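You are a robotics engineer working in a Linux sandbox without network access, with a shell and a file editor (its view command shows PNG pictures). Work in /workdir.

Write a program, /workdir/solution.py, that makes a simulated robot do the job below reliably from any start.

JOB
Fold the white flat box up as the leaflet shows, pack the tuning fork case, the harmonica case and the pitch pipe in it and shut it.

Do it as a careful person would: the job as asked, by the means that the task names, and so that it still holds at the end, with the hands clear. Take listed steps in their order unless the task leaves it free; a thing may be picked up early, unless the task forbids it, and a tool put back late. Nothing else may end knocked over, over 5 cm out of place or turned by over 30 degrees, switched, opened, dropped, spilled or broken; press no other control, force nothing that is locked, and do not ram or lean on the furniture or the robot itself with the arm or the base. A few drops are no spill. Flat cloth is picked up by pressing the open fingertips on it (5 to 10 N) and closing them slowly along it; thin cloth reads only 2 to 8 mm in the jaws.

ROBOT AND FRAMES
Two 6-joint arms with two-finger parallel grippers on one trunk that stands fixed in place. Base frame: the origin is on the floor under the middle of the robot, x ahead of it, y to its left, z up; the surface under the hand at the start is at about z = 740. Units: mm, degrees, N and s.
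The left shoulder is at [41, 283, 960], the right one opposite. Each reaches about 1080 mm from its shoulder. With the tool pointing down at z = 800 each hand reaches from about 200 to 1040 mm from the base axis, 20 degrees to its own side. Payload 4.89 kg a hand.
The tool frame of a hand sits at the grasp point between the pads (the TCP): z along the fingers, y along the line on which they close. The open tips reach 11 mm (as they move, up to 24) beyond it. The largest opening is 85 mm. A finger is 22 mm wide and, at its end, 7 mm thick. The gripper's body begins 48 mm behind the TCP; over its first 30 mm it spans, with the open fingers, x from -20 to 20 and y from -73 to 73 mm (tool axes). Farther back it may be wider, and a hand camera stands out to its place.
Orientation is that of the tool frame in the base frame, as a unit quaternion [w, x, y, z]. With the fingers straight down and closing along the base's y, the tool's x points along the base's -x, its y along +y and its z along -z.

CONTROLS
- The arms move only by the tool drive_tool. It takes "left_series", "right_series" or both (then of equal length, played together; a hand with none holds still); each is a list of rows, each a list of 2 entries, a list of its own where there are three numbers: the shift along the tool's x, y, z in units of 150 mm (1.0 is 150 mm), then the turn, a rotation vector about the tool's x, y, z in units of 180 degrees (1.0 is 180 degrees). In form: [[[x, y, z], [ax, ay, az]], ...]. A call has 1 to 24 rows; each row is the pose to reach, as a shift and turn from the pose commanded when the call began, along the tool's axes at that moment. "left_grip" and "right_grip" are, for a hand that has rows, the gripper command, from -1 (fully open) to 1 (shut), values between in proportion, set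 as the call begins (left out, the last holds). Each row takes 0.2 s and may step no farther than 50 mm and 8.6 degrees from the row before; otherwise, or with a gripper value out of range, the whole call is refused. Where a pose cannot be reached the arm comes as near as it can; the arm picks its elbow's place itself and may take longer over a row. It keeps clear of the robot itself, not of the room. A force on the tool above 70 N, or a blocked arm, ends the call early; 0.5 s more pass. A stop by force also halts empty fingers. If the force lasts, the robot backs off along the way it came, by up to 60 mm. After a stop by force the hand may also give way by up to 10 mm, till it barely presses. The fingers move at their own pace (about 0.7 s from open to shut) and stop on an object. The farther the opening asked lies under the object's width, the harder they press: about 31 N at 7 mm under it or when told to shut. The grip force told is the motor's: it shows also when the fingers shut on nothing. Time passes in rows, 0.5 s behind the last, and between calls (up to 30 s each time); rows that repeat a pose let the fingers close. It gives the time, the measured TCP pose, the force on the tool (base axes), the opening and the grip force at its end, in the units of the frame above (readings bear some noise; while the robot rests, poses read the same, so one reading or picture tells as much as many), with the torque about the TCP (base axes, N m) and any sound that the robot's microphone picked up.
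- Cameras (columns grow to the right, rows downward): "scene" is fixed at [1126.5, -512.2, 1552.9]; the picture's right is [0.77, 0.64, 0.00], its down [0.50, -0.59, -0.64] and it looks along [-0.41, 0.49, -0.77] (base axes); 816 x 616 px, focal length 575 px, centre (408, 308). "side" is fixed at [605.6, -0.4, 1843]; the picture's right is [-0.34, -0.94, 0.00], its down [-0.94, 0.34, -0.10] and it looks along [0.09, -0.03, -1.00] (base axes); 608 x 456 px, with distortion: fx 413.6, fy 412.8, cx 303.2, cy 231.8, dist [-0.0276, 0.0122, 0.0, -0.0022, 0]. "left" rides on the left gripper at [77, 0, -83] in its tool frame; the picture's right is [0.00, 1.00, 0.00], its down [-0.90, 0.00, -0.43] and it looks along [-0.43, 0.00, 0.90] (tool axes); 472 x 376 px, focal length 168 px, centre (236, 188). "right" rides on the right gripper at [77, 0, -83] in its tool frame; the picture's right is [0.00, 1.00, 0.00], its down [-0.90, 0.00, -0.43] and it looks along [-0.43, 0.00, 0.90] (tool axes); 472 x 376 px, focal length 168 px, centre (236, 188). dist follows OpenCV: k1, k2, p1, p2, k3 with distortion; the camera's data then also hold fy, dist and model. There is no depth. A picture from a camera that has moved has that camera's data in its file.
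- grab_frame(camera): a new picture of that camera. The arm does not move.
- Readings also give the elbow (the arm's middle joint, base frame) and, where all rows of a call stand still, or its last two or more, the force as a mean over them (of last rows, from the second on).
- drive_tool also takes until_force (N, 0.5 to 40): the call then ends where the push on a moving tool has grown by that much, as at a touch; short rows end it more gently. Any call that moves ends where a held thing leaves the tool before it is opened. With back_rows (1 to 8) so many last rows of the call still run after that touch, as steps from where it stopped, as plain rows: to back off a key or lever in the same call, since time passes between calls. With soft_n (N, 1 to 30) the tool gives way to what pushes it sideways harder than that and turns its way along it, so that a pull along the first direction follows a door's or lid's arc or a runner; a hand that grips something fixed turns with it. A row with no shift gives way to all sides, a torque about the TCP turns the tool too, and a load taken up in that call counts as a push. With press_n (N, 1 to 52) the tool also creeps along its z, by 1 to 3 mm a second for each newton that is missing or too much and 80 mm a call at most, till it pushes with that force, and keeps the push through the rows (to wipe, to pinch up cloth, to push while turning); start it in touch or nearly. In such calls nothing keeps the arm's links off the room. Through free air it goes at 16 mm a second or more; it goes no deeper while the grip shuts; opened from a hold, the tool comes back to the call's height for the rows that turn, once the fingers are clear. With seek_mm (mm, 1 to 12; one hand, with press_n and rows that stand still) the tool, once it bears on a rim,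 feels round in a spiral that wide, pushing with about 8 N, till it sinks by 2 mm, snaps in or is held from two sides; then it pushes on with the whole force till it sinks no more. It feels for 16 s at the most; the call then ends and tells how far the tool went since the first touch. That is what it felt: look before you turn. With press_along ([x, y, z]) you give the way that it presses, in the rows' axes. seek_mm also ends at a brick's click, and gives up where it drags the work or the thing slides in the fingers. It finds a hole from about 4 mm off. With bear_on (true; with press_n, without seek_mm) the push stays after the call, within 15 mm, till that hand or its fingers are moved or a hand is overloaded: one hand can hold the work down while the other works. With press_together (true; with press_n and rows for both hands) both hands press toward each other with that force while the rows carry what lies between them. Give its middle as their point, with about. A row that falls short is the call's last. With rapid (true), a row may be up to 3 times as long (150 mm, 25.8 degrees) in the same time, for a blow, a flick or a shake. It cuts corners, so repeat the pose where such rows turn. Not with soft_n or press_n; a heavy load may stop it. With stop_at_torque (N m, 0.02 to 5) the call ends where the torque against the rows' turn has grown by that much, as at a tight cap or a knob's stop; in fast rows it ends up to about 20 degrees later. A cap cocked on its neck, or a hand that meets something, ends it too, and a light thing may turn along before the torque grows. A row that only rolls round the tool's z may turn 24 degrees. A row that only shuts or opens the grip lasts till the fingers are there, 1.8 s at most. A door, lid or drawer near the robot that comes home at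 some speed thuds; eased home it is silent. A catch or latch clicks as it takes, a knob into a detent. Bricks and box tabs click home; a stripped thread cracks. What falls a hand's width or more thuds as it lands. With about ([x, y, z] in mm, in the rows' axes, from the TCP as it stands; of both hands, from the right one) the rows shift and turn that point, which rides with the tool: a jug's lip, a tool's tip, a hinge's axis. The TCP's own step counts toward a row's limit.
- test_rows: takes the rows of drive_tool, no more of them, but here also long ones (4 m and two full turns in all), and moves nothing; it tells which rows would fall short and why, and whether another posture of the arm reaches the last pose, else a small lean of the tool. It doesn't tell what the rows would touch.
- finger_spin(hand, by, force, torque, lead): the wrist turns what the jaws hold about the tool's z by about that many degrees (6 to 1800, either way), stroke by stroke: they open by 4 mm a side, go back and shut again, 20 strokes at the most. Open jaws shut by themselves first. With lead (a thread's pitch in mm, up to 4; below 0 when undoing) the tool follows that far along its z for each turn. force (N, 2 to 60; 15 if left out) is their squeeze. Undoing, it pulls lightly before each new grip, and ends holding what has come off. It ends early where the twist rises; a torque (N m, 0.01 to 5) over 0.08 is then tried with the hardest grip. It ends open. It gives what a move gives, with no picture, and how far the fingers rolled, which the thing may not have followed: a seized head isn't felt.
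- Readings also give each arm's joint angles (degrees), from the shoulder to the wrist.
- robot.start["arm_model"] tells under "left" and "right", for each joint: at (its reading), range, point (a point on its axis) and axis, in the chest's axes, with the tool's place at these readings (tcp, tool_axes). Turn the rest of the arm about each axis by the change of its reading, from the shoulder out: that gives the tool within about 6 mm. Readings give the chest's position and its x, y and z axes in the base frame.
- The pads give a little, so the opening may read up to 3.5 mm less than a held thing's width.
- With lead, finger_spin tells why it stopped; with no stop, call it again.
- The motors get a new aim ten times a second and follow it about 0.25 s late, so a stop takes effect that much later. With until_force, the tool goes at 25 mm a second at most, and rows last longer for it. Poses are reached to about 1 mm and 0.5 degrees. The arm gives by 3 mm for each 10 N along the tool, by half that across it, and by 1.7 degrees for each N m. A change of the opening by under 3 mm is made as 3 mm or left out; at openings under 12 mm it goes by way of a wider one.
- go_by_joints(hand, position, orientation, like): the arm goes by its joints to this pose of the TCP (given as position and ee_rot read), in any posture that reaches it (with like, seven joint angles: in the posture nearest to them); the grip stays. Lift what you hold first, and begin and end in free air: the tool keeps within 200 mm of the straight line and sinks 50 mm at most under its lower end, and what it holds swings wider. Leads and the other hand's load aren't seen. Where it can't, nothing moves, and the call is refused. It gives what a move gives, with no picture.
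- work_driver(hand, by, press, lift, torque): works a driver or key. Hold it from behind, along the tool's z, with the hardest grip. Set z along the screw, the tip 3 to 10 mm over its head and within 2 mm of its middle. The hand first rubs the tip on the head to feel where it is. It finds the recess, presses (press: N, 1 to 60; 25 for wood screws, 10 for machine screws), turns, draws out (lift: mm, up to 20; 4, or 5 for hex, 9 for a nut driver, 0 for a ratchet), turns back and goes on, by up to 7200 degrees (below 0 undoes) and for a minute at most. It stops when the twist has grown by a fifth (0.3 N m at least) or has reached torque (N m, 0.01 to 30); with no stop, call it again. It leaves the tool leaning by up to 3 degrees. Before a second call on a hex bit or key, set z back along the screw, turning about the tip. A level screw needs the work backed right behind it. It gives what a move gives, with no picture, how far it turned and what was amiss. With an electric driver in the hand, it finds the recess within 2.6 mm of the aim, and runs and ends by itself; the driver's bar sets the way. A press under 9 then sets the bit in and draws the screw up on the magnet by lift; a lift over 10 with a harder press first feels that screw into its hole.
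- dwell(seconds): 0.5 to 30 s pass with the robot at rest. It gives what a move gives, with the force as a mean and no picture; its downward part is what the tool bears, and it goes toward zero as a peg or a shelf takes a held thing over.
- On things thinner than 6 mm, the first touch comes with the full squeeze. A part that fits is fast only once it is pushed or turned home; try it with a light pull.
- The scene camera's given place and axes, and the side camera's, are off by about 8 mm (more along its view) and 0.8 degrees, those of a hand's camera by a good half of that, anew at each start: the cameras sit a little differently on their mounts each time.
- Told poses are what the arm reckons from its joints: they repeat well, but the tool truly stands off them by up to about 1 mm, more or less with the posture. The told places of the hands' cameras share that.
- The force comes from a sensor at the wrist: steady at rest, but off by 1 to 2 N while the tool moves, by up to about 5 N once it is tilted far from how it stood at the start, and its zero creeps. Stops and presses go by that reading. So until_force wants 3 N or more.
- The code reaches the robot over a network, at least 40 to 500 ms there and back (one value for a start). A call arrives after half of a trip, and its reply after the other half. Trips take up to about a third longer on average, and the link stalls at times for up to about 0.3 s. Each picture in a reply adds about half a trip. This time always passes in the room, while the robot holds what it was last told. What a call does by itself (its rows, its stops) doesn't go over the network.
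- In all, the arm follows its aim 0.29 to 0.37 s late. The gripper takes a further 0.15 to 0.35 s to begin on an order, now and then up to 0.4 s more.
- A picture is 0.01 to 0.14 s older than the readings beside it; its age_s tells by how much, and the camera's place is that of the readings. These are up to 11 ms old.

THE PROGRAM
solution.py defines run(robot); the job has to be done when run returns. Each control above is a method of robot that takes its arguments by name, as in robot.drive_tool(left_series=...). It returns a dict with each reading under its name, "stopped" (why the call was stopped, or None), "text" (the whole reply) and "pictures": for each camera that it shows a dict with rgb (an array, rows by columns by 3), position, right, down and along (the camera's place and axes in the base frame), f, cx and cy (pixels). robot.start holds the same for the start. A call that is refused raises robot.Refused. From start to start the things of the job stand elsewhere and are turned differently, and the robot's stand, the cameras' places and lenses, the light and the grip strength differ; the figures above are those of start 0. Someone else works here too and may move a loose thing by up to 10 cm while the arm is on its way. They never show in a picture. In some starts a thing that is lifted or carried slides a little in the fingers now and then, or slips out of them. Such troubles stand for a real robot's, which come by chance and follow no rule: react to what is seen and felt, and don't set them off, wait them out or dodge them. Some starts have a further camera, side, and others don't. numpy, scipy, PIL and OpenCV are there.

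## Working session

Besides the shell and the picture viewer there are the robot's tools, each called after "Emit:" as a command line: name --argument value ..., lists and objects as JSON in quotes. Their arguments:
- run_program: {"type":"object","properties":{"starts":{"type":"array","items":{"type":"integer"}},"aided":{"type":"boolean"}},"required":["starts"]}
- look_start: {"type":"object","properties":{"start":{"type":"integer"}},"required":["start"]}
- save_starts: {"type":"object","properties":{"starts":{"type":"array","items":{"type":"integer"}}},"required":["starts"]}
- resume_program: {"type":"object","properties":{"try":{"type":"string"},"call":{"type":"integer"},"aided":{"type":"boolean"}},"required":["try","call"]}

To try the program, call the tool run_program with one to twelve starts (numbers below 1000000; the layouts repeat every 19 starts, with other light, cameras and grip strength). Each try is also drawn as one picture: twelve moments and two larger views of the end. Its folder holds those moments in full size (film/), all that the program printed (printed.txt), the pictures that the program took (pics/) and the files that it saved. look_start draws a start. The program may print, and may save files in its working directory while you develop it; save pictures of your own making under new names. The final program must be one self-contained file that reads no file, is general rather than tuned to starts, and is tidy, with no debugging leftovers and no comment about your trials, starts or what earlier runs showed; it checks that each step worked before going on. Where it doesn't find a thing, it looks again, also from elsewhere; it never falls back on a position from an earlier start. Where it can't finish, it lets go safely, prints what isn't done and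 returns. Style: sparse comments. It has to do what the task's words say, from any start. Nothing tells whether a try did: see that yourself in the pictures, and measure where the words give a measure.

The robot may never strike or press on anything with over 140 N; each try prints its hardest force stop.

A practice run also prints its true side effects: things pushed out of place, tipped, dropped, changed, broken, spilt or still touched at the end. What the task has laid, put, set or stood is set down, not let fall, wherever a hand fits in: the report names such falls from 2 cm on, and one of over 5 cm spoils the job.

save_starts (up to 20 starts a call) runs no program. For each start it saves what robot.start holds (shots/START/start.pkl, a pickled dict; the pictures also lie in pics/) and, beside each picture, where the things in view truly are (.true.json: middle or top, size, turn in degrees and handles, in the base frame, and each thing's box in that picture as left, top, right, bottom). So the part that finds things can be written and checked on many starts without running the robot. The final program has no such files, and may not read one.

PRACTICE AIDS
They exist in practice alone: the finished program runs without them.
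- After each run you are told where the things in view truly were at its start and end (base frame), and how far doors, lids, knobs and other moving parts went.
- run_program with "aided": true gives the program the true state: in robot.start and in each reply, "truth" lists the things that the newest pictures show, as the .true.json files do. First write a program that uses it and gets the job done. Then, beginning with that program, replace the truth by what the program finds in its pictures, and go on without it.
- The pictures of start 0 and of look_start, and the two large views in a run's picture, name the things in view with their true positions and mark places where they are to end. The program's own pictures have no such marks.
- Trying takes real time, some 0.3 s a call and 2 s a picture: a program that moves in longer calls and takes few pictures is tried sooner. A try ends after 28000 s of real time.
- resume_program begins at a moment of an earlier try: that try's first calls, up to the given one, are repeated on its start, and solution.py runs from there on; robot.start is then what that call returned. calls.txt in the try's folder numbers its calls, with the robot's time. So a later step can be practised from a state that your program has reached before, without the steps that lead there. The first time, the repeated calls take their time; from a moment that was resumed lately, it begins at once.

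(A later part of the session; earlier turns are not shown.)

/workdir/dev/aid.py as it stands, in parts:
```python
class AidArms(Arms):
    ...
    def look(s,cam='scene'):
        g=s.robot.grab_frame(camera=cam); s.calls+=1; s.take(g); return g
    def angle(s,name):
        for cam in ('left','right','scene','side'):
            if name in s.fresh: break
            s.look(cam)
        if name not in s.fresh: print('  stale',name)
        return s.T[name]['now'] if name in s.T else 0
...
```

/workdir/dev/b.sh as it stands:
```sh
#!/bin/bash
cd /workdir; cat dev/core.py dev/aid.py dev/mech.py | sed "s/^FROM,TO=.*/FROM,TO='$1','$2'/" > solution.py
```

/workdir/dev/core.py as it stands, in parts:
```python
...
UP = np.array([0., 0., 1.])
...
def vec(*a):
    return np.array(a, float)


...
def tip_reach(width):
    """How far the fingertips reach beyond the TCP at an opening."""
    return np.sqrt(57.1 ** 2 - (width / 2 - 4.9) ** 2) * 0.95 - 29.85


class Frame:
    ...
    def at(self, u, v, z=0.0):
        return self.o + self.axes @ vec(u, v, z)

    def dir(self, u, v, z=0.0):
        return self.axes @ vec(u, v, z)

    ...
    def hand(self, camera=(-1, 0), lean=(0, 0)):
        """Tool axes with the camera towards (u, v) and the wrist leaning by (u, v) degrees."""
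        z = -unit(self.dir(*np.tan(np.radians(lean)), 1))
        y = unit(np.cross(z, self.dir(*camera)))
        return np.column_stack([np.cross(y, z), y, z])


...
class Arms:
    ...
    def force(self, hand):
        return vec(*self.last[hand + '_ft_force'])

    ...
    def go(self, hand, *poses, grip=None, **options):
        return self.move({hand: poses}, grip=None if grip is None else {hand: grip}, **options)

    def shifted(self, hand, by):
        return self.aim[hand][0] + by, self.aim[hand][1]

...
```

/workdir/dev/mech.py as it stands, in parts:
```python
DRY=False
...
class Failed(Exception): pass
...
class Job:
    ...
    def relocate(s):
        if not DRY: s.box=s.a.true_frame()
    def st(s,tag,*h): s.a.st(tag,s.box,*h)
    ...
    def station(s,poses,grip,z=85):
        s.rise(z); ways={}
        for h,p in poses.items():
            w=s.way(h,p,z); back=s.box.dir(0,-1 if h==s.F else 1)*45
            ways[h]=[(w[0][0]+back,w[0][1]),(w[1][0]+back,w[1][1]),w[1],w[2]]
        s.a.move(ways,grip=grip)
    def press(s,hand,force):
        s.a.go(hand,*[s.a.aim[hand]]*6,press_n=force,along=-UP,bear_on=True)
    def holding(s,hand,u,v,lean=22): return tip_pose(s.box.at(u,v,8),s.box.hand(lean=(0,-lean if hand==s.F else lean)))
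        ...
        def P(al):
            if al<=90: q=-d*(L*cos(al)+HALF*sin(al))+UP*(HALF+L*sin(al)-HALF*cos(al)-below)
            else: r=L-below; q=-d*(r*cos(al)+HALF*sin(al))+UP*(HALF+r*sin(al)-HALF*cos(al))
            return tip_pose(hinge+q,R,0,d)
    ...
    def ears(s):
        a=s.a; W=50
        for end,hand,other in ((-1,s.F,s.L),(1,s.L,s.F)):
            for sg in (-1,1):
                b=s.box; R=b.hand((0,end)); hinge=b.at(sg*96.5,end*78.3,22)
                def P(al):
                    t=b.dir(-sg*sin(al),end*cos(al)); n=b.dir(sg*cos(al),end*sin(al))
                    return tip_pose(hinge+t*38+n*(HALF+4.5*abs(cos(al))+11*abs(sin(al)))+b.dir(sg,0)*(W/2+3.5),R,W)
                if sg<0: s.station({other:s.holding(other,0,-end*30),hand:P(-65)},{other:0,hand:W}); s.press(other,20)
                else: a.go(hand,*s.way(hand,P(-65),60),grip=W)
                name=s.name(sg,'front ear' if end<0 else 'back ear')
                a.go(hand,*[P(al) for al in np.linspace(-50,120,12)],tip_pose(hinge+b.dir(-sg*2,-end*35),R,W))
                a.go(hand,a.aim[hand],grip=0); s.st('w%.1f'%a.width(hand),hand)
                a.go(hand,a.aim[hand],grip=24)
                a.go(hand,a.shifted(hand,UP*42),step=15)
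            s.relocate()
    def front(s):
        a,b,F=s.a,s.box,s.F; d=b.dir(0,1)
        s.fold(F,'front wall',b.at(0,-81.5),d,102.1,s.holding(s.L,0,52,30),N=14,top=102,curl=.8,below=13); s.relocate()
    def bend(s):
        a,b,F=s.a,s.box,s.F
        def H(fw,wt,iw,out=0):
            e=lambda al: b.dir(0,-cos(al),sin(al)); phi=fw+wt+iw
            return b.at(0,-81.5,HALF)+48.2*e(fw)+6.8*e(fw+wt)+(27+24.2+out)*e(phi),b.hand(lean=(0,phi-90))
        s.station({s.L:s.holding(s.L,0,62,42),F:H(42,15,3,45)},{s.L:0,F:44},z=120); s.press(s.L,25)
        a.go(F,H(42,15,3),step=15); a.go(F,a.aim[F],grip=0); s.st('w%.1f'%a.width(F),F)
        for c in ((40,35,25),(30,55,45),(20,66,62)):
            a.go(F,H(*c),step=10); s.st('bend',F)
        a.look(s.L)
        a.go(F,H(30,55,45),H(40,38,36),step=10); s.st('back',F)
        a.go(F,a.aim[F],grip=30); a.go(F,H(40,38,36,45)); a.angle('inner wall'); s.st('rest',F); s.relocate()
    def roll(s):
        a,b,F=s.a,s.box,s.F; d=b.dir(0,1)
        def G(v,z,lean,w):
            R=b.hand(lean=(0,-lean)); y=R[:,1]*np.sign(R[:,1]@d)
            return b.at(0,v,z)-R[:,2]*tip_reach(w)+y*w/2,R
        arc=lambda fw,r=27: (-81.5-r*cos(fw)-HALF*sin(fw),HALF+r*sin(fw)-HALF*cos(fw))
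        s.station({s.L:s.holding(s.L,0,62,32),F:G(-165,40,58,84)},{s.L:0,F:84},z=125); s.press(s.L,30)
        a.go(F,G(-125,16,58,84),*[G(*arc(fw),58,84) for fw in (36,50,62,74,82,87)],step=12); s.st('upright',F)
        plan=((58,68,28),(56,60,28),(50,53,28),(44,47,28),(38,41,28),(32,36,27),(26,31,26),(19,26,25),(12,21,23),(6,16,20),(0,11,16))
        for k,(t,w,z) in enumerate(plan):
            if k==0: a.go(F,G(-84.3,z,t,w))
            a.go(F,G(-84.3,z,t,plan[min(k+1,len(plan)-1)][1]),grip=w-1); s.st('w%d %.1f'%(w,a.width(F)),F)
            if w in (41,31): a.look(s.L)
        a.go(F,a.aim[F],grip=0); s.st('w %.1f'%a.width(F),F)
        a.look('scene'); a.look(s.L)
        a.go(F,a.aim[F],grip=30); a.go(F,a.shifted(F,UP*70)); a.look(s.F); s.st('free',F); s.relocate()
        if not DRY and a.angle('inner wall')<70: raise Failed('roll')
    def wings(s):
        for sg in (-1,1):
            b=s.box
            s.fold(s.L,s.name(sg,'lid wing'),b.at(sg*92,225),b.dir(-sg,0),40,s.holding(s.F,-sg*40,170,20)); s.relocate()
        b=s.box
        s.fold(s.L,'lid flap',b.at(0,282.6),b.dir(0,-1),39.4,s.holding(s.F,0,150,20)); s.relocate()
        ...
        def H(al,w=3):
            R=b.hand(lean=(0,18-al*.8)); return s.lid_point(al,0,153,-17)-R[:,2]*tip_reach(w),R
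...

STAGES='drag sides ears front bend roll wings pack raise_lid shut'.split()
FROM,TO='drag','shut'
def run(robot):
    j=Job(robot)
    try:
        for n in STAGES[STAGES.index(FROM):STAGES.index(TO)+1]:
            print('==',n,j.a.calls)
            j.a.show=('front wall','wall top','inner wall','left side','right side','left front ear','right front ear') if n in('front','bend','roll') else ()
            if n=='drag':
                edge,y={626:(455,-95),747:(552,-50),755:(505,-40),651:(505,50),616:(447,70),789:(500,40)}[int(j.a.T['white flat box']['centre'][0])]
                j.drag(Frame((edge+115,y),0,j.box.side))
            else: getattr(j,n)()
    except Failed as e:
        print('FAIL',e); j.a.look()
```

View /workdir/dev/m1.png

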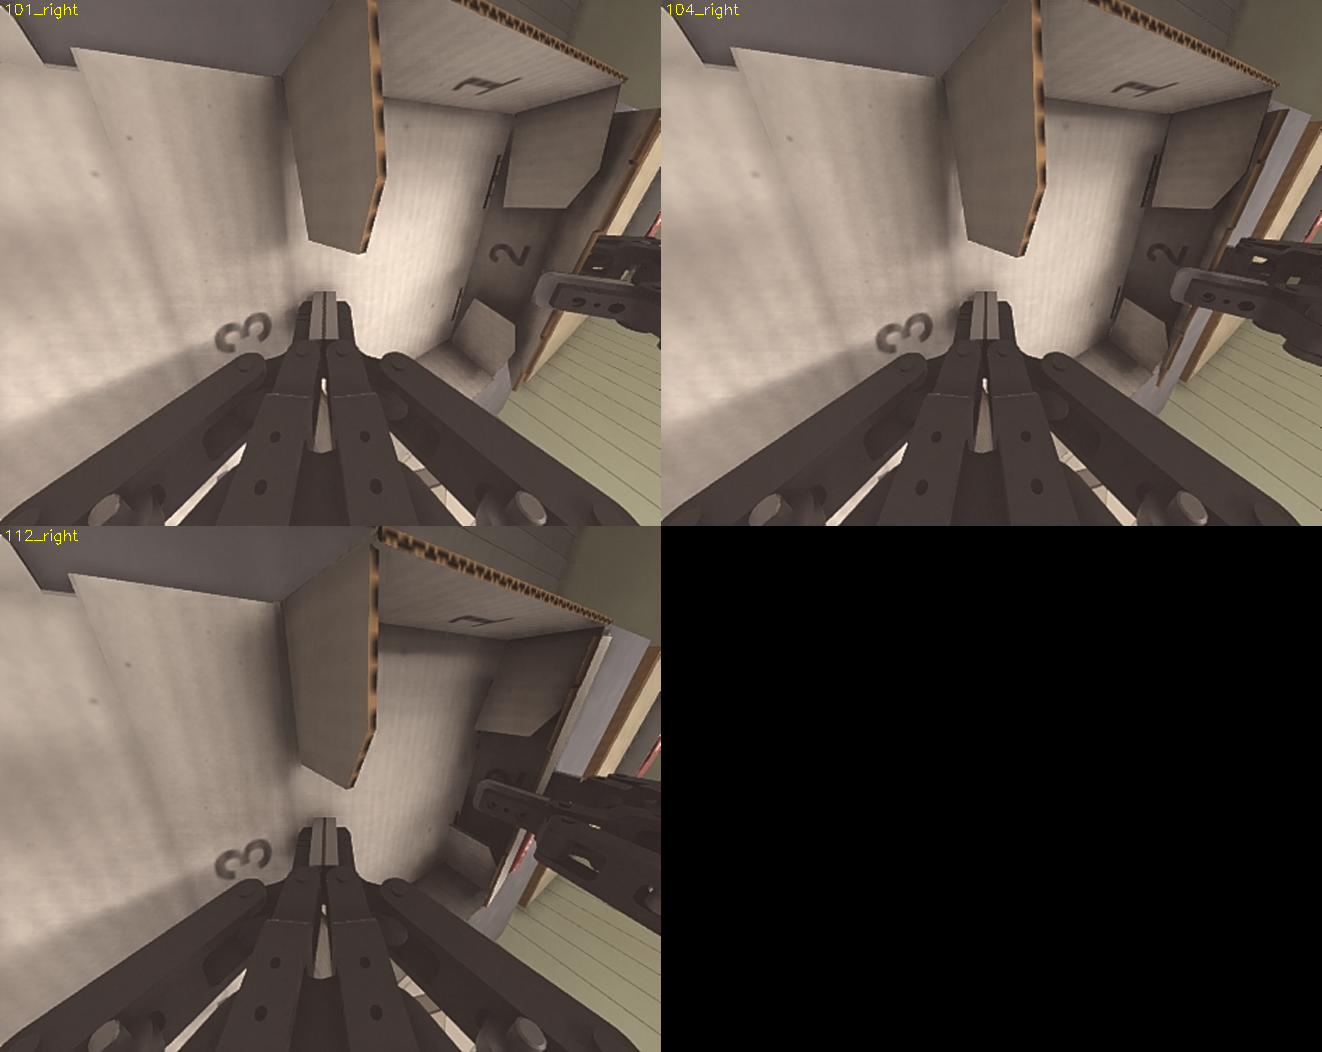

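```bash
cd /workdir; for r in 011_start2 011_start15; do sed -n '/== sides/,/== front/p' runs/$r/printed.txt | cut -c1-170; done; sed -n '/def fold/,/def name/p' runs/011_start2/solution.py | tail -8
```

```text
== sides 4
edge4.5   #9 t19 l[-151.2  -25.4   19.8] F[-15.2  -2.1   3.1] |  d[ 3.6 -0.2] -0.3
lifted    #10 t22 l[-135.9  -25.6   55.9] F[-6.2 -1.7  0.1] | rs=48 d[ 4.2 -0.2] -0.4
top       #11 t26 l[-64.7 -24.2  39.2] F[-14.6  -3.2  27. ] | rbe=-78 rfe=-78 rs=162 d[ 4.3 -0.2] -0.4
rest      #12 t28 l[-123.7  -25.9   56.7] F[-0.1  0.5  0. ] | rbe=-38 rfe=-38 rs=83 d[ 4.4 -0.2] -0.4
edge2.6   #17 t39 l[153.1 -25.   24.2] F[15.2  1.9  4.8] | rbe=-38 rfe=-38 rs=83 d[-1.6  0. ] 0.3
lifted    #18 t42 l[139.8 -25.8  57.7] F[10.1 -1.6  3.5] | ls=44 rbe=-38 rfe=-38 rs=83 d[-2.4 -0.8] 0.4
top       #19 t46 l[ 70.3 -24.4  44.5] F[ 9.7 -2.4 34.2] | lbe=-43 lfe=-44 ls=152 rbe=-38 rfe=-38 rs=83 d[-2.4 -0.8] 0.4
rest      #20 t48 l[120.6 -25.5  52. ] F[-0.3 -0.1  0.3] | lbe=-37 lfe=-37 ls=82 rbe=-38 rfe=-38 rs=83 d[-2.2 -0.8] 0.5
== ears 20
w9.6      #25 t61 l[-93.3 -43.3  43. ] F[2.7 0.1 0.7] | lbe=-37 lfe=-37 ls=82 rbe=-38 rfe=172 rs=89 d[ 0.4 -0. ] 0.1
w9.6      #30 t73 l[ 94.7 -43.   42.7] F[-1.1  0.   0.9] | lbe=-37 lfe=172 ls=90 rbe=-38 rfe=92 rs=79 d[ 1.4 -0.2] 0.1
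w9.6      #37 t89 r[-94.1  43.4  43.1] F[ 1.5 -0.1  0.3] | lbe=-37 lfe=92 ls=82 rbe=172 rfe=92 rs=89 d[-0.1  0.7] -0.0
w9.6      #42 t101 r[93.6 43.1 43.3] F[-3.6  0.8  0.8] | lbe=172 lfe=92 ls=89 rbe=92 rfe=92 rs=80 d[0.1 0.7] -0.1
== front 44
== sides 4
edge4.6   #9 t20 r[-151.1  -25.6   19.7] F[-15.6  -2.3   2.5] |  d[ 4.4 -0.2] 0.3
lifted    #10 t23 r[-135.9  -25.7   54.9] F[-7.1 -2.4  1.2] | ls=48 d[ 4.8 -0.2] 0.4
top       #11 t26 r[-64.1 -24.3  39.3] F[-11.5  -0.5  20.1] | lbe=-75 lfe=-75 ls=161 d[ 5.1 -0.3] 0.4
rest      #12 t28 r[-124.7  -25.5   56.8] F[ 0.1 -0.   0.2] | lbe=-37 lfe=-37 ls=82 d[ 5.2 -0.2] 0.4
edge3.6   #17 t40 r[152.1 -24.5  23.6] F[16.9  1.8  3.3] | lbe=-37 lfe=-36 ls=82 d[-2.2  0.4] -0.4
lifted    #18 t42 r[135.  -24.3  54.7] F[0.1 0.1 0.1] | lbe=-37 lfe=-36 ls=82 rs=8 d[-2.2 -0. ] -0.3
edge4.0   #21 t49 r[151.7 -25.1  23.8] F[16.6  1.7  5.2] | lbe=-37 lfe=-36 ls=82 rs=8 d[-2.  -0.2] -0.5
lifted    #22 t52 r[133.7 -25.5  55.9] F[ 7.3 -0.7  2.6] | lbe=-37 lfe=-36 ls=82 rs=53 d[-2.2 -0.4] -0.7
top       #23 t55 r[ 69.7 -24.4  44.9] F[11.4 -0.4 29.8] | lbe=-37 lfe=-36 ls=82 rbe=-40 rfe=-40 rs=151 d[-2.3 -0.4] -0.8
rest      #24 t57 r[119.9 -25.4  50.5] F[-0.3  0.1  0.5] | lbe=-37 lfe=-36 ls=82 rbe=-36 rfe=-36 rs=82 d[-2.3 -0.6] -0.7
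== ears 24
w9.2      #29 t71 r[-94.  -43.5  43. ] F[0.4 2.6 0.2] | lbe=-37 lfe=172 ls=90 rbe=-36 rfe=-36 rs=82 d[0.1 0.3] 0.0
w9.7      #34 t82 r[ 93.7 -42.8  43.3] F[-3.4  0.5  1.9] | lbe=-37 lfe=92 ls=82 rbe=-36 rfe=172 rs=90 d[0.8 0.4] -0.1
w9.2      #41 t98 l[-94.   42.8  43.3] F[ 2.7 -0.3  0.5] | lbe=172 lfe=92 ls=89 rbe=-36 rfe=92 rs=82 d[-0.8  0.6] 0.2
w9.2      #46 t110 l[94.  43.5 43.2] F[-4.3 -0.4  1. ] | lbe=92 lfe=92 ls=79 rbe=172 rfe=92 rs=89 d[0.1 0.5] 0.1
== front 48
        if not DRY: hinge=hinge+d*off
        def P(al):
            if al<=90: q=-d*(L*cos(al)+HALF*sin(al))+UP*(HALF+L*sin(al)-HALF*cos(al)-below)
            else: r=L-below; q=-d*(r*cos(al)+HALF*sin(al))+UP*(HALF+r*sin(al)-HALF*cos(al))
            return tip_pose(hinge+q,R,0,d)
        a.go(hand,*[P(al) for al in np.linspace(56,top,13)],step=20); s.st('top',hand)
        a.go(hand,*[P(al) for al in np.linspace(top,65 if top>150 else 45,6)[1:]]); a.angle(name); s.st('rest',hand)
    def name(s,sg,part): return ('right ' if sg*s.box.side>0 else 'left ')+part
```

```bash
cd /workdir; python3 - <<'E'
s=open('dev/mech.py').read()
i=s.index("    def roll(s):"); j=s.index("    def wings(s):")
open('dev/old_pinch_roll.txt','w').write(s[i:j])
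s=s[:i]+'''    def roll(s):
        a,b,F=s.a,s.box,s.F; d=b.dir(0,1)
        def C(v,z,lean=0):
            """The closed fingertip's outer corner at (v, z)."""
            R=b.hand((0,-1),(0,lean)); return b.at(0,v,z)-R@vec(11,0,tip_reach(0)),R
        s.station({s.L:s.holding(s.L,0,62,35),F:C(-170,73)},{s.L:0,F:0},z=110); s.press(s.L,30)
        for way in ([(-140,73),(-107,77)],[(-84,69)],[(-72,57)],[(-68,50)],[(-59,50)],[(-50,49)],[(-49,41)],[(-51,31,3)],[(-56.5,20,6)],[(-64,13,8)],[(-70,11,8)],[(-75,11,8)]):
            a.go(F,*[C(*q) for q in way],step=6); s.st('%d %d'%way[-1][:2],F)
            if way[-1][1] in (41,13): a.look(s.L)
        a.look(s.L)
        a.go(F,C(-60,14,8),C(-55,80)); a.look(s.L); a.angle('inner wall'); s.st('free',F); s.relocate()
        if not DRY and a.angle('inner wall')<70: raise Failed('roll')
'''+s[j:]
open('dev/mech.py','w').write(s)
E
dev/b.sh roll roll; python3 dev/mock.py 2
```

```text
start 2
 time 25 calls 20
```

Emit:
resume_program --try "013_start2" --call 64 --aided true

```text
start 2: the program ran to its end; ended at 180 s after 21 calls; force stops 2, the hardest at 78 N; side effects: music carton back is still touched; picture: runs/015_start2/film.png
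truly, at the start (base frame, mm): white flat box middle [616.0, 74.0, 741.0], turned 179.0 degrees; tuning fork case middle [705.0, 345.0, 750.0], turned 167.0 degrees; white flat box inside top [616.0, 72.0, 743.0], turned 179.0 degrees; harmonica case middle [853.0, -453.0, 752.0], turned 176.0 degrees; pitch pipe middle [597.0, -407.0, 749.0], turned 2.0 degrees; white flat box lid flap middle [611.0, -229.0, 741.0], turned to 0.0 degrees (shut 90.0, open 0.0); white flat box lid middle [613.0, -133.0, 741.0], turned to 0.0 degrees (shut 90.0, open 0.0); white flat box left lid wing middle [723.0, -138.0, 741.0], turned to 0.0 degrees (shut 90.0, open 0.0); white flat box inner wall middle [618.0, 234.0, 741.0], turned to 0.0 degrees (shut 90.0, open 0.0); white flat box wall top middle [618.0, 207.0, 741.0], turned to -0.0 degrees (shut 90.0, open 0.0); white flat box right lid wing middle [502.0, -134.0, 741.0], turned to 0.0 degrees (shut 90.0, open 0.0); white flat box front wall middle [618.0, 179.0, 741.0], turned to -0.0 degrees (shut 90.0, open 0.0); white flat box left front ear middle [738.0, 179.0, 741.0], turned to -0.0 degrees (shut 90.0, open 0.0); white flat box back wall middle [614.0, -32.0, 741.0], turned to -0.0 degrees (shut 90.0, open 0.0); white flat box left back ear middle [735.0, -34.0, 741.0], turned to 0.0 degrees (shut 90.0, open 0.0); white flat box right front ear middle [497.0, 183.0, 741.0], turned to -0.0 degrees (shut 90.0, open 0.0)
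truly, at the end (base frame, mm): white flat box middle [578.0, 93.0, 741.0], turned -179.0 degrees; tuning fork case middle [705.0, 345.0, 750.0], turned 167.0 degrees; white flat box inside top [578.0, 91.0, 743.0], turned -179.0 degrees; harmonica case middle [853.0, -453.0, 752.0], turned 176.0 degrees; pitch pipe middle [597.0, -407.0, 749.0], turned 2.0 degrees; white flat box back wall middle [579.0, -13.0, 741.0], turned to -0.0 degrees (shut 90.0, open 0.0); white flat box right back ear middle [507.0, 15.0, 768.0], turned to 92.2 degrees (shut 90.0, open 0.0); white flat box left back ear middle [651.0, 16.0, 769.0], turned to 91.9 degrees (shut 90.0, open 0.0); white flat box inner wall middle [577.0, 182.0, 793.0], turned to 53.5 degrees (shut 90.0, open 0.0); white flat box wall top middle [577.0, 205.0, 781.0], turned to 55.6 degrees (shut 90.0, open 0.0); white flat box lid middle [580.0, -114.0, 741.0], turned to 0.0 degrees (shut 90.0, open 0.0); white flat box front wall middle [577.0, 190.0, 760.0], turned to 49.0 degrees (shut 90.0, open 0.0); white flat box right front ear middle [507.0, 171.0, 768.0], turned to 88.4 degrees (shut 90.0, open 0.0); white flat box left front ear middle [648.0, 172.0, 769.0], turned to 88.4 degrees (shut 90.0, open 0.0); white flat box right side middle [479.0, 92.0, 766.0], turned to 84.0 degrees (shut 90.0, open 0.0); white flat box left side middle [677.0, 93.0, 765.0], turned to 83.0 degrees (shut 90.0, open 0.0)
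truly, parts that move: white flat box lid flap turns from 90 (shut) to 0 (open) degrees: 0 at the start, 0 to 0 on the way, 0 at the end; white flat box lid turns from 90 (shut) to 0 (open) degrees: 0 at the start, 0 to 0 on the way, 0 at the end; white flat box left lid wing turns from 90 (shut) to 0 (open) degrees: 0 at the start, 0 to 0 on the way, 0 at the end; white flat box inner wall turns from 90 (shut) to 0 (open) degrees: 0 at the start, 0 to 82.9 on the way, 53.5 at the end; white flat box wall top turns from 90 (shut) to 0 (open) degrees: -0 at the start, -0 to 92.1 on the way, 55.6 at the end; white flat box right lid wing turns from 90 (shut) to 0 (open) degrees: 0 at the start, 0 to 0 on the way, 0 at the end; white flat box front wall turns from 90 (shut) to 0 (open) degrees: -0 at the start, -0 to 87.6 on the way, 49 at the end; white flat box left front ear turns from 90 (shut) to 0 (open) degrees: -0 at the start, -0 to 112.8 on the way, 88.4 at the end
== roll 0
-107 77   #4 t158 l[ -0.7 -96.2 101.6] F[-0.4 -1.1  0.2] | fw=54 iw=4 lfe=92 ls=80 rfe=92 rs=80 wt=67 d[0.  0.4] 0.0
-84 69    #5 t160 l[ -0.4 -73.   93.8] F[ 0.4 -1.5  0.7] | fw=65 iw=6 lfe=92 ls=80 rfe=92 rs=80 wt=80 d[0.  0.4] 0.0
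-72 57    #6 t161 l[ -0.1 -60.7  83.4] F[-2.7 -1.   4.8] | fw=73 iw=9 lfe=102 ls=83 rfe=102 rs=83 wt=86 d[0.  0.4] 0.0
-68 50    #7 t163 l[ -0.2 -56.6  76.7] F[-0.7 -0.5  4.2] | fw=77 iw=9 lfe=106 ls=88 rfe=106 rs=88 wt=91 d[0.  0.4] 0.0
-59 50    #8 t164 l[  0.1 -48.8  75.5] F[ 0.5 -1.8  2.4] | fw=80 iw=9 lfe=109 ls=89 rfe=109 rs=89 wt=91 d[0.  0.4] 0.0
-50 49    #9 t165 l[ -0.4 -39.1  74.2] F[ 0.6 -1.3  2.5] | fw=84 iw=8 lfe=112 ls=90 rfe=112 rs=90 wt=90 d[0.  0.4] 0.0
-49 41    #10 t167 l[ -0.5 -38.1  71.4] F[-2.8 -2.3 13.4] | fw=85 iw=9 lfe=113 ls=92 rfe=112 rs=92 wt=92 d[0.  0.4] 0.0
-51 31    #12 t168 l[ -0.4 -36.9  70.2] F[-8.8  1.6 36.4] | fw=85 iw=11 lfe=112 ls=92 rfe=112 rs=92 wt=91 d[0.  0.4] 0.0
-56 20    #13 t170 l[ -0.5 -36.1  69.1] F[-14.9  13.2  57.3] | fw=85 iw=15 lfe=112 ls=92 rfe=111 rs=92 wt=88 d[0.  0.4] 0.0
  ! #14 ['stopped in row 2 (left hand): the force on the tool passed its limit at 78 N (the readings are from after the stop); the commanded']
-64 13    #14 t171 l[  1.4 -35.8  70. ] F[-0.4  0.2  5.2] | fw=84 iw=11 lfe=110 ls=92 rfe=109 rs=92 wt=91 d[ 2.  -0.3] -0.0
  ! #16 ['stopped in row 7 (left hand): the force on the tool passed its limit at 74 N (the readings are from after the stop); the commanded']
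-70 11    #16 t174 l[  3.  -42.8  63.9] F[-1.   0.7  4.1] | fw=80 iw=63 lfe=100 ls=92 rfe=97 rs=91 wt=58 d[ 3.  -6.3] 0.0
-75 11    #17 t176 l[ -0.7 -59.9  31.2] F[-0.8  1.9  0.3] | fw=88 iw=83 lfe=89 ls=88 rfe=89 rs=88 wt=68 d[  2.9 -21.3] 0.6
free      #20 t179 l[  0.7 -45.1 104.2] F[-0.7  0.5  0. ] | fw=49 iw=54 lfe=88 ls=83 rfe=88 rs=84 wt=56 d[  2.9 -21.6] 0.6
FAIL roll
```

```bash
cd /workdir; python3 - <<'E'
s=open('dev/mech.py').read()
i=s.index("                a.go(hand,*[P(al) for al in np.linspace(-50,120,12)]"); j=s.index("            s.relocate()\n    def front")
s=s[:i]+'''                a.go(hand,*[P(al) for al in np.linspace(-50,118,12)],P(118)); s.st('ear',hand)
                a.go(hand,P(95),P(70),(P(70)[0]+UP*42,R),step=20); a.angle(name); s.st('rest',hand)
'''+s[j:]
s=s.replace("s.holding(s.L,0,52,30),N=14","s.holding(s.L,0,62,38),N=14")
s=s.replace("        s.station({s.L:s.holding(s.L,0,62,42),F:H(42,15,3,45)},{s.L:0,F:44},z=120); s.press(s.L,25)\n","        a.go(F,a.shifted(F,b.dir(0,-25,35)),H(42,15,3,45),grip=44)\n")
s=s.replace("""        for c in ((40,35,25),(30,55,45),(20,66,62)):
            a.go(F,H(*c),step=10); s.st('bend',F)
        a.look(s.L)
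        a.go(F,H(30,55,45),H(40,38,36),step=10); s.st('back',F)
        a.go(F,a.aim[F],grip=30); a.go(F,H(40,38,36,45)); a.angle('inner wall'); s.st('rest',F); s.relocate()""","""        a.go(F,H(40,35,25),H(32,53,45),step=10); s.st('bend',F)
        a.go(F,H(38,30,22),step=10); s.st('back',F)
        a.go(F,a.aim[F],grip=30); a.go(F,H(38,30,22,45)); a.angle('inner wall'); s.st('rest',F)""")
s=s.replace("        s.station({s.L:s.holding(s.L,0,62,35),F:C(-170,73)},{s.L:0,F:0},z=110); s.press(s.L,30)\n","        a.go(F,C(-190,110),C(-180,73),grip=0)\n")
s=s.replace("            if way[-1][1] in (41,13): a.look(s.L)\n","            if way[-1][1] in (41,13): a.look(s.L)\n            if a.force(F)[2]>30: break\n")
s=s.replace("if n in('front','bend','roll')","if n in('front','bend','roll')").replace("top=102,curl=.8,below=13); s.relocate()","top=102,curl=.8,below=13)")
open('dev/mech.py','w').write(s)
E
dev/b.sh ears roll; python3 dev/mock.py 2 15 11
```

```text
start 2
 time 91 calls 53
start 15
   MOCK #6 ears:253 ['right'] err 197.9 elbow 2 j6 91 low 861 gap 65 (3, [20, 24])
   MOCK #7 ears:255 ['right'] err 0.0 elbow 4 j6 92 low 861 gap 56 (11, [20, 24])
 time 92 calls 57
start 11
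 time 92 calls 61
```

Emit:
resume_program --try "011_start2" --call 20 --aided true

```text
start 2: the program ran to its end; ended at 160 s after 54 calls; force stops 0; side effects: music carton is still touched; picture: runs/016_start2/film.png
truly, at the start (base frame, mm): white flat box middle [616.0, 74.0, 741.0], turned 179.0 degrees; tuning fork case middle [705.0, 345.0, 750.0], turned 167.0 degrees; white flat box inside top [616.0, 72.0, 743.0], turned 179.0 degrees; harmonica case middle [853.0, -453.0, 752.0], turned 176.0 degrees; pitch pipe middle [597.0, -407.0, 749.0], turned 2.0 degrees; white flat box lid flap middle [611.0, -229.0, 741.0], turned to 0.0 degrees (shut 90.0, open 0.0); white flat box lid middle [613.0, -133.0, 741.0], turned to 0.0 degrees (shut 90.0, open 0.0); white flat box left lid wing middle [723.0, -138.0, 741.0], turned to 0.0 degrees (shut 90.0, open 0.0); white flat box inner wall middle [618.0, 234.0, 741.0], turned to 0.0 degrees (shut 90.0, open 0.0); white flat box wall top middle [618.0, 207.0, 741.0], turned to -0.0 degrees (shut 90.0, open 0.0); white flat box right lid wing middle [502.0, -134.0, 741.0], turned to 0.0 degrees (shut 90.0, open 0.0); white flat box front wall middle [618.0, 179.0, 741.0], turned to -0.0 degrees (shut 90.0, open 0.0); white flat box left front ear middle [738.0, 179.0, 741.0], turned to -0.0 degrees (shut 90.0, open 0.0); white flat box back wall middle [614.0, -32.0, 741.0], turned to -0.0 degrees (shut 90.0, open 0.0); white flat box left back ear middle [735.0, -34.0, 741.0], turned to 0.0 degrees (shut 90.0, open 0.0); white flat box right front ear middle [497.0, 183.0, 741.0], turned to -0.0 degrees (shut 90.0, open 0.0)
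truly, at the end (base frame, mm): white flat box middle [574.0, 73.0, 741.0], turned 180.0 degrees; tuning fork case middle [705.0, 345.0, 750.0], turned 167.0 degrees; white flat box inside top [574.0, 71.0, 743.0], turned 180.0 degrees; harmonica case middle [853.0, -453.0, 752.0], turned 176.0 degrees; pitch pipe middle [597.0, -407.0, 749.0], turned 2.0 degrees; white flat box back wall middle [574.0, -33.0, 742.0], turned to 0.1 degrees (shut 90.0, open 0.0); white flat box inner wall middle [574.0, 165.0, 800.0], turned to 33.2 degrees (shut 90.0, open 0.0); white flat box right back ear middle [497.0, -19.0, 768.0], turned to 59.1 degrees (shut 90.0, open 0.0); white flat box left back ear middle [651.0, -20.0, 769.0], turned to 58.5 degrees (shut 90.0, open 0.0); white flat box wall top middle [574.0, 184.0, 782.0], turned to 56.2 degrees (shut 90.0, open 0.0); white flat box front wall middle [574.0, 170.0, 760.0], turned to 50.0 degrees (shut 90.0, open 0.0); white flat box right front ear middle [503.0, 155.0, 769.0], turned to 81.0 degrees (shut 90.0, open 0.0); white flat box left front ear middle [646.0, 156.0, 769.0], turned to 80.4 degrees (shut 90.0, open 0.0); white flat box right side middle [474.0, 73.0, 765.0], turned to 82.5 degrees (shut 90.0, open 0.0); white flat box left side middle [674.0, 72.0, 765.0], turned to 81.7 degrees (shut 90.0, open 0.0); white flat box lid middle [574.0, -134.0, 742.0], turned to -0.1 degrees (shut 90.0, open 0.0)
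truly, parts that move: white flat box lid flap turns from 90 (shut) to 0 (open) degrees: 0 at the start, 0 to 0 on the way, 0 at the end; white flat box lid turns from 90 (shut) to 0 (open) degrees: 0 at the start, -0.1 to 0 on the way, -0.1 at the end; white flat box left lid wing turns from 90 (shut) to 0 (open) degrees: 0 at the start, 0 to 0.1 on the way, 0.1 at the end; white flat box inner wall turns from 90 (shut) to 0 (open) degrees: 0 at the start, -0.6 to 62.9 on the way, 33.2 at the end; white flat box wall top turns from 90 (shut) to 0 (open) degrees: -0 at the start, -0.9 to 98.4 on the way, 56.2 at the end; white flat box right lid wing turns from 90 (shut) to 0 (open) degrees: 0 at the start, 0 to 0.1 on the way, 0.1 at the end; white flat box front wall turns from 90 (shut) to 0 (open) degrees: -0 at the start, -0 to 90.8 on the way, 50 at the end; white flat box left front ear turns from 90 (shut) to 0 (open) degrees: -0 at the start, -43.5 to 116.3 on the way, 80.4 at the end
16.3   5.2] | fw=1 iw=-1 lfe=59 ls=81 rfe=60 rs=82 wt=-1 d[1.5 0.2] 0.3
lifted    #26 t115 l[   1.8 -171.3   82. ] F[ 0.7 -6.6  1.6] | fw=22 iw=13 lfe=60 ls=79 rfe=61 rs=80 wt=15 d[1.5 1. ] 0.3
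top       #27 t118 l[ -0.7 -72.7 113.4] F[ 0.4 -1.9  2.6] | fw=80 iw=11 lfe=87 ls=68 rfe=87 rs=69 wt=36 d[1.8 0.9] 0.2
rest      #28 t119 l[  -0.3 -163.8   83.8] F[ 0.1  0.4 -0.1] | fw=38 iw=1 lfe=61 ls=68 rfe=62 rs=69 wt=17 d[1.8 0.9] 0.2
== bend 28
w3.2      #31 t126 l[   0.1 -146.5   83.4] F[1.8 1.  0.7] | fw=41 iw=2 lfe=64 ls=68 rfe=64 rs=69 wt=17 d[2.  0.9] 0.3
bend      #32 t129 l[  0.4 -88.4  73.6] F[-1.5  3.7  1.5] | fw=31 iw=17 lfe=68 ls=69 rfe=67 rs=70 wt=78 d[2.  0.6] 0.3
back      #33 t131 l[   0.6 -121.7   87.9] F[ 0.1  1.1 -0.7] | fw=35 iw=7 lfe=59 ls=69 rfe=60 rs=69 wt=48 d[2.1 0.6] 0.5
rest      #35 t134 l[  -0.3 -122.   133.3] F[-0.5  0.1  0.1] | fw=35 iw=5 lfe=59 ls=69 rfe=60 rs=69 wt=38 d[2.1 0.2] 0.5
== roll 35
-107 77   #37 t141 l[  0.3 -96.4 100.5] F[-1.  -1.6  0.2] | fw=61 iw=7 lfe=76 ls=67 rfe=76 rs=68 wt=55 d[2.1 0.2] 0.5
-84 69    #38 t143 l[  0.7 -72.9  94.4] F[ 0.2 -1.7  4.6] | fw=76 iw=10 lfe=95 ls=70 rfe=95 rs=70 wt=62 d[2.1 0.2] 0.5
-72 57    #39 t144 l[  0.9 -60.6  84.2] F[-1.5 -0.3  7.9] | fw=84 iw=13 lfe=109 ls=79 rfe=108 rs=80 wt=70 d[2.1 0.2] 0.5
-68 50    #40 t146 l[  1.1 -56.2  76.7] F[-0.5 -0.7  6.4] | fw=88 iw=14 lfe=109 ls=86 rfe=108 rs=86 wt=78 d[2.1 0.2] 0.5
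-59 50    #41 t147 l[  1.3 -48.8  76.3] F[-0.  -2.7  4.7] | fw=91 iw=12 lfe=100 ls=87 rfe=97 rs=87 wt=78 d[2.1 0.2] 0.5
-50 49    #42 t148 l[  1.3 -39.8  74.7] F[-0.4 -3.2  6.2] | fw=91 iw=14 lfe=98 ls=88 rfe=98 rs=88 wt=78 d[2.1 0.2] 0.5
-49 41    #43 t149 l[  1.1 -37.7  67. ] F[ 0.2 -0.9  5.6] | fw=91 iw=15 lfe=93 ls=89 rfe=93 rs=89 wt=91 d[2.1 0.2] 0.5
-51 31    #45 t151 l[  1.1 -38.5  57.3] F[-1.3  0.5  7.2] | fw=90 iw=26 lfe=91 ls=90 rfe=91 rs=90 wt=98 d[2.1 0.2] 0.5
-56 20    #46 t153 l[  1.1 -41.6  44.8] F[-0.2  2.5  4.9] | fw=90 iw=48 lfe=90 ls=90 rfe=90 rs=90 wt=98 d[2.1 0.2] 0.5
-64 13    #47 t154 l[  1.  -45.6  39.7] F[-0.6 10.8 10.1] | fw=90 iw=58 lfe=90 ls=90 rfe=90 rs=90 wt=98 d[2.1 0.2] 0.5
-70 11    #49 t156 l[  0.9 -47.9  39.8] F[-2.3 19.8 12.6] | fw=89 iw=62 lfe=90 ls=90 rfe=90 rs=90 wt=97 d[2.1 0.2] 0.5
-75 11    #50 t157 l[  1.2 -50.5  40. ] F[-0.4 28.3 12.2] | fw=89 iw=63 lfe=90 ls=90 rfe=90 rs=90 wt=96 d[ 2.1 -1.8] 0.5
free      #53 t159 l[  0.2 -44.1 103.8] F[ 0.2 -0.  -0.4] | fw=50 iw=33 lfe=80 ls=82 rfe=81 rs=82 wt=56 d[ 2.1 -2.1] 0.5
FAIL roll
```

```bash
cd /workdir; python3 - <<'E'
s=open('dev/mech.py').read()
i=s.index("    def roll(s):"); j=s.index("    def wings(s):")
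s=s[:i]+'''    def C(s,v,z,lean=0,u=0):
        """The closed fingertip's outer corner at (v, z)."""
        R=s.box.hand((0,-1),(0,lean)); return s.box.at(u,v,z)-R@vec(11,0,tip_reach(0)),R
    def roll(s):
        a,F,C=s.a,s.F,s.C
        a.go(F,C(-190,110),C(-180,73),grip=0)
        for way in ([(-140,73),(-107,77)],[(-84,69)],[(-72,57)],[(-68,50)],[(-59,50)],[(-50,49)],[(-49,41)],[(-51,31,3)]):
            a.go(F,*[C(*q) for q in way],step=6); s.st('%d %d'%way[-1][:2],F)
            if a.force(F)[2]>30: raise Failed('jam')
    def tuck(s):
        a,F,C=s.a,s.F,s.C
        for way in ([(-53,18,6),(-57,9,8)],[(-63,12,8)],[(-69,16,8)],[(-75,20,8)],[(-80,22,8)],[(-83,17,8)]):
            a.go(F,*[C(*q) for q in way],step=4); s.st('%d %d'%way[-1][:2],F)
        a.look(s.L)
        a.go(F,C(-60,17,8),C(-55,80)); a.look(s.L); a.angle('inner wall'); s.st('free',F); s.relocate()
        if not DRY and a.angle('inner wall')<70: raise Failed('roll')
'''+s[j:]
s=s.replace("bend roll wings","bend roll tuck wings").replace("in('front','bend','roll')","in('front','bend','roll','tuck')")
open('dev/mech.py','w').write(s)
E
dev/b.sh tuck tuck; sed -n 62,67p runs/016_start2/calls.txt
```

```text
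62 148.1 s drive_tool
63 149.4 s drive_tool
64 149.8 s grab_frame
65 151.2 s drive_tool
66 152.8 s drive_tool
67 154.1 s drive_tool
```

Emit:
resume_program --try "016_start2" --call 65 --aided true

```text
start 2: the program ran to its end; ended at 164 s after 10 calls; force stops 0; side effects: music carton is still touched; picture: runs/017_start2/film.png
truly, at the start (base frame, mm): white flat box middle [616.0, 74.0, 741.0], turned 179.0 degrees; tuning fork case middle [705.0, 345.0, 750.0], turned 167.0 degrees; white flat box inside top [616.0, 72.0, 743.0], turned 179.0 degrees; harmonica case middle [853.0, -453.0, 752.0], turned 176.0 degrees; pitch pipe middle [597.0, -407.0, 749.0], turned 2.0 degrees; white flat box lid flap middle [611.0, -229.0, 741.0], turned to 0.0 degrees (shut 90.0, open 0.0); white flat box lid middle [613.0, -133.0, 741.0], turned to 0.0 degrees (shut 90.0, open 0.0); white flat box left lid wing middle [723.0, -138.0, 741.0], turned to 0.0 degrees (shut 90.0, open 0.0); white flat box inner wall middle [618.0, 234.0, 741.0], turned to 0.0 degrees (shut 90.0, open 0.0); white flat box wall top middle [618.0, 207.0, 741.0], turned to -0.0 degrees (shut 90.0, open 0.0); white flat box right lid wing middle [502.0, -134.0, 741.0], turned to 0.0 degrees (shut 90.0, open 0.0); white flat box front wall middle [618.0, 179.0, 741.0], turned to -0.0 degrees (shut 90.0, open 0.0); white flat box left front ear middle [738.0, 179.0, 741.0], turned to -0.0 degrees (shut 90.0, open 0.0); white flat box back wall middle [614.0, -32.0, 741.0], turned to -0.0 degrees (shut 90.0, open 0.0); white flat box left back ear middle [735.0, -34.0, 741.0], turned to 0.0 degrees (shut 90.0, open 0.0); white flat box right front ear middle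 [497.0, 183.0, 741.0], turned to -0.0 degrees (shut 90.0, open 0.0)
truly, at the end (base frame, mm): white flat box middle [574.0, 76.0, 741.0], turned -180.0 degrees; tuning fork case middle [705.0, 345.0, 750.0], turned 167.0 degrees; white flat box inside top [574.0, 74.0, 743.0], turned -180.0 degrees; harmonica case middle [853.0, -453.0, 752.0], turned 176.0 degrees; pitch pipe middle [597.0, -407.0, 749.0], turned 2.0 degrees; white flat box back wall middle [574.0, -30.0, 742.0], turned to 0.2 degrees (shut 90.0, open 0.0); white flat box inner wall middle [573.0, 167.0, 799.0], turned to 37.3 degrees (shut 90.0, open 0.0); white flat box right back ear middle [497.0, -17.0, 768.0], turned to 59.1 degrees (shut 90.0, open 0.0); white flat box left back ear middle [651.0, -17.0, 768.0], turned to 58.5 degrees (shut 90.0, open 0.0); white flat box wall top middle [573.0, 187.0, 782.0], turned to 55.7 degrees (shut 90.0, open 0.0); white flat box front wall middle [573.0, 173.0, 760.0], turned to 50.0 degrees (shut 90.0, open 0.0); white flat box left front ear middle [645.0, 159.0, 769.0], turned to 80.4 degrees (shut 90.0, open 0.0); white flat box right front ear middle [502.0, 158.0, 769.0], turned to 81.0 degrees (shut 90.0, open 0.0); white flat box right side middle [474.0, 75.0, 765.0], turned to 82.5 degrees (shut 90.0, open 0.0); white flat box left side middle [674.0, 76.0, 765.0], turned to 81.7 degrees (shut 90.0, open 0.0); white flat box lid middle [574.0, -131.0, 742.0], turned to -0.2 degrees (shut 90.0, open 0.0)
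truly, parts that move: white flat box lid flap turns from 90 (shut) to 0 (open) degrees: 0 at the start, 0 to 0 on the way, 0 at the end; white flat box lid turns from 90 (shut) to 0 (open) degrees: 0 at the start, -0.2 to 0 on the way, -0.2 at the end; white flat box left lid wing turns from 90 (shut) to 0 (open) degrees: 0 at the start, 0 to 0.1 on the way, 0.1 at the end; white flat box inner wall turns from 90 (shut) to 0 (open) degrees: 0 at the start, -0.6 to 67.7 on the way, 37.3 at the end; white flat box wall top turns from 90 (shut) to 0 (open) degrees: -0 at the start, -0.9 to 98.4 on the way, 55.7 at the end; white flat box right lid wing turns from 90 (shut) to 0 (open) degrees: 0 at the start, 0 to 0.1 on the way, 0.1 at the end; white flat box front wall turns from 90 (shut) to 0 (open) degrees: -0 at the start, -0 to 90.8 on the way, 50 at the end; white flat box left front ear turns from 90 (shut) to 0 (open) degrees: -0 at the start, -36.8 to 116.3 on the way, 80.4 at the end
== tuck 0
-57 9     #1 t154 l[ -0.7 -41.4  30.5] F[-0.6  4.2  3.9] | fw=90 iw=58 lfe=90 ls=90 rfe=90 rs=90 wt=98 d[0. 0.] 0.0
-63 12    #2 t155 l[ -1.2 -45.1  33.4] F[-1.2 12.6 -1.1] | fw=89 iw=62 lfe=90 ls=90 rfe=90 rs=90 wt=97 d[0. 0.] 0.0
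-69 16    #3 t157 l[ -0.1 -50.1  40.1] F[-2.1 21.4  0.2] | fw=89 iw=63 lfe=90 ls=90 rfe=90 rs=90 wt=96 d[ 0.  -1.7] 0.0
-75 20    #4 t158 l[  0.1 -54.7  43.8] F[-1.1 29.3  2.7] | fw=89 iw=65 lfe=90 ls=90 rfe=90 rs=90 wt=95 d[ 0.  -4.3] 0.0
-80 22    #5 t159 l[ -0.5 -58.3  47. ] F[-0.8 37.1  4.3] | fw=89 iw=66 lfe=90 ls=90 rfe=90 rs=90 wt=94 d[-0.4 -6.3] 0.3
-83 17    #6 t161 l[  0.1 -59.4  46.9] F[-6.  44.7 17.8] | fw=89 iw=67 lfe=90 ls=90 rfe=90 rs=90 wt=93 d[-0.4 -7.3] 0.3
free      #9 t163 l[  0.3 -53.4 100.4] F[-0.4  0.2 -0.3] | fw=50 iw=37 lfe=80 ls=82 rfe=81 rs=82 wt=56 d[-0.4 -5.3] 0.3
FAIL roll
```

```bash
cd /workdir; python3 - <<'E'
s=open('dev/mech.py').read()
s=s.replace("""        for way in ([(-53,18,6),(-57,9,8)],[(-63,12,8)],[(-69,16,8)],[(-75,20,8)],[(-80,22,8)],[(-83,17,8)]):
""","""        s.press(s.L,52)
        for way in ([(-52,18,6),(-54,5,6)],[(-62,4.5,6)],[(-68,4.5,6)],[(-74,5,6)],[(-79,5.5,6)],[(-84,6,6)]):
""")
open('dev/mech.py','w').write(s)
E
dev/b.sh tuck tuck
```

```text
(no output)
```

Emit:
resume_program --try "016_start2" --call 65 --aided true

```text
start 2: the program ran to its end; ended at 166 s after 10 calls; force stops 0; side effects: music carton is still touched; picture: runs/018_start2/film.png
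truly, at the start (base frame, mm): white flat box middle [616.0, 74.0, 741.0], turned 179.0 degrees; tuning fork case middle [705.0, 345.0, 750.0], turned 167.0 degrees; white flat box inside top [616.0, 72.0, 743.0], turned 179.0 degrees; harmonica case middle [853.0, -453.0, 752.0], turned 176.0 degrees; pitch pipe middle [597.0, -407.0, 749.0], turned 2.0 degrees; white flat box lid flap middle [611.0, -229.0, 741.0], turned to 0.0 degrees (shut 90.0, open 0.0); white flat box lid middle [613.0, -133.0, 741.0], turned to 0.0 degrees (shut 90.0, open 0.0); white flat box left lid wing middle [723.0, -138.0, 741.0], turned to 0.0 degrees (shut 90.0, open 0.0); white flat box inner wall middle [618.0, 234.0, 741.0], turned to 0.0 degrees (shut 90.0, open 0.0); white flat box wall top middle [618.0, 207.0, 741.0], turned to -0.0 degrees (shut 90.0, open 0.0); white flat box right lid wing middle [502.0, -134.0, 741.0], turned to 0.0 degrees (shut 90.0, open 0.0); white flat box front wall middle [618.0, 179.0, 741.0], turned to -0.0 degrees (shut 90.0, open 0.0); white flat box left front ear middle [738.0, 179.0, 741.0], turned to -0.0 degrees (shut 90.0, open 0.0); white flat box back wall middle [614.0, -32.0, 741.0], turned to -0.0 degrees (shut 90.0, open 0.0); white flat box left back ear middle [735.0, -34.0, 741.0], turned to 0.0 degrees (shut 90.0, open 0.0); white flat box right front ear middle [497.0, 183.0, 741.0], turned to -0.0 degrees (shut 90.0, open 0.0)
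truly, at the end (base frame, mm): white flat box middle [574.0, 73.0, 741.0], turned -180.0 degrees; tuning fork case middle [705.0, 345.0, 750.0], turned 167.0 degrees; white flat box inside top [574.0, 72.0, 743.0], turned -180.0 degrees; harmonica case middle [853.0, -453.0, 752.0], turned 176.0 degrees; pitch pipe middle [597.0, -407.0, 749.0], turned 2.0 degrees; white flat box back wall middle [575.0, -33.0, 742.0], turned to 0.2 degrees (shut 90.0, open 0.0); white flat box wall top middle [574.0, 152.0, 790.0], turned to 77.8 degrees (shut 90.0, open 0.0); white flat box right back ear middle [501.0, -19.0, 765.0], turned to 59.1 degrees (shut 90.0, open 0.0); white flat box left back ear middle [648.0, -19.0, 765.0], turned to 58.5 degrees (shut 90.0, open 0.0); white flat box inner wall middle [574.0, 148.0, 767.0], turned to 101.1 degrees (shut 90.0, open 0.0); white flat box front wall middle [574.0, 155.0, 766.0], turned to 89.5 degrees (shut 90.0, open 0.0); white flat box right front ear middle [507.0, 152.0, 765.0], turned to 89.6 degrees (shut 90.0, open 0.0); white flat box right side middle [478.0, 73.0, 766.0], turned to 90.1 degrees (shut 90.0, open 0.0); white flat box left side middle [671.0, 73.0, 766.0], turned to 90.1 degrees (shut 90.0, open 0.0); white flat box lid middle [575.0, -133.0, 742.0], turned to -0.3 degrees (shut 90.0, open 0.0); white flat box right lid wing middle [464.0, -136.0, 742.0], turned to 0.1 degrees (shut 90.0, open 0.0)
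truly, parts that move: white flat box lid flap turns from 90 (shut) to 0 (open) degrees: 0 at the start, 0 to 0 on the way, 0 at the end; white flat box lid turns from 90 (shut) to 0 (open) degrees: 0 at the start, -0.3 to 0 on the way, -0.3 at the end; white flat box left lid wing turns from 90 (shut) to 0 (open) degrees: 0 at the start, 0 to 0 on the way, 0 at the end; white flat box inner wall turns from 90 (shut) to 0 (open) degrees: 0 at the start, 0 to 108.3 on the way, 101.1 at the end; white flat box wall top turns from 90 (shut) to 0 (open) degrees: -0 at the start, -0 to 98.4 on the way, 77.8 at the end; white flat box right lid wing turns from 90 (shut) to 0 (open) degrees: 0 at the start, 0 to 0.1 on the way, 0.1 at the end; white flat box front wall turns from 90 (shut) to 0 (open) degrees: -0 at the start, -0 to 90.5 on the way, 89.5 at the end; white flat box left front ear turns from 90 (shut) to 0 (open) degrees: -0 at the start, -0 to 90.8 on the way, 89.6 at the end
== tuck 0
-54 5     #2 t156 l[ -1.4 -39.6  27.7] F[-0.8  3.6  5.4] | fw=90 iw=55 lfe=90 ls=90 rfe=90 rs=90 wt=98 d[0. 0.] 0.0
-62 4     #3 t158 l[ -0.4 -44.4  27.9] F[-2.7 13.4  2.4] | fw=89 iw=62 lfe=90 ls=90 rfe=90 rs=90 wt=97 d[0. 0.] 0.0
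-68 4     #4 t159 l[ -0.2 -51.5  28. ] F[-1.4 17.1  2. ] | fw=89 iw=86 lfe=90 ls=90 rfe=90 rs=90 wt=81 d[ 0.4 -1. ] -0.3
-74 5     #5 t160 l[ -0.2 -57.8  28.2] F[-0.4 16.3 -0.5] | fw=89 iw=104 lfe=90 ls=90 rfe=90 rs=90 wt=71 d[ 0.9 -1.3] -0.2
-79 5     #6 t162 l[  0.1 -62.6  28.5] F[ 0.  18.5 -1.3] | fw=90 iw=108 lfe=90 ls=90 rfe=90 rs=90 wt=72 d[ 1.  -1.3] 0.0
-84 6     #7 t163 l[ -0.3 -64.1  28.4] F[-0.1 29.  -2.3] | fw=90 iw=107 lfe=90 ls=90 rfe=90 rs=90 wt=73 d[ 0.3 -2.3] 0.3
free      #10 t165 l[  0.9 -49.3 103.5] F[ 0.1  0.1 -0.1] | fw=90 iw=101 lfe~90 ls=90 rfe=90 rs=90 wt=78 d[ 0.3 -3. ] 0.3
```

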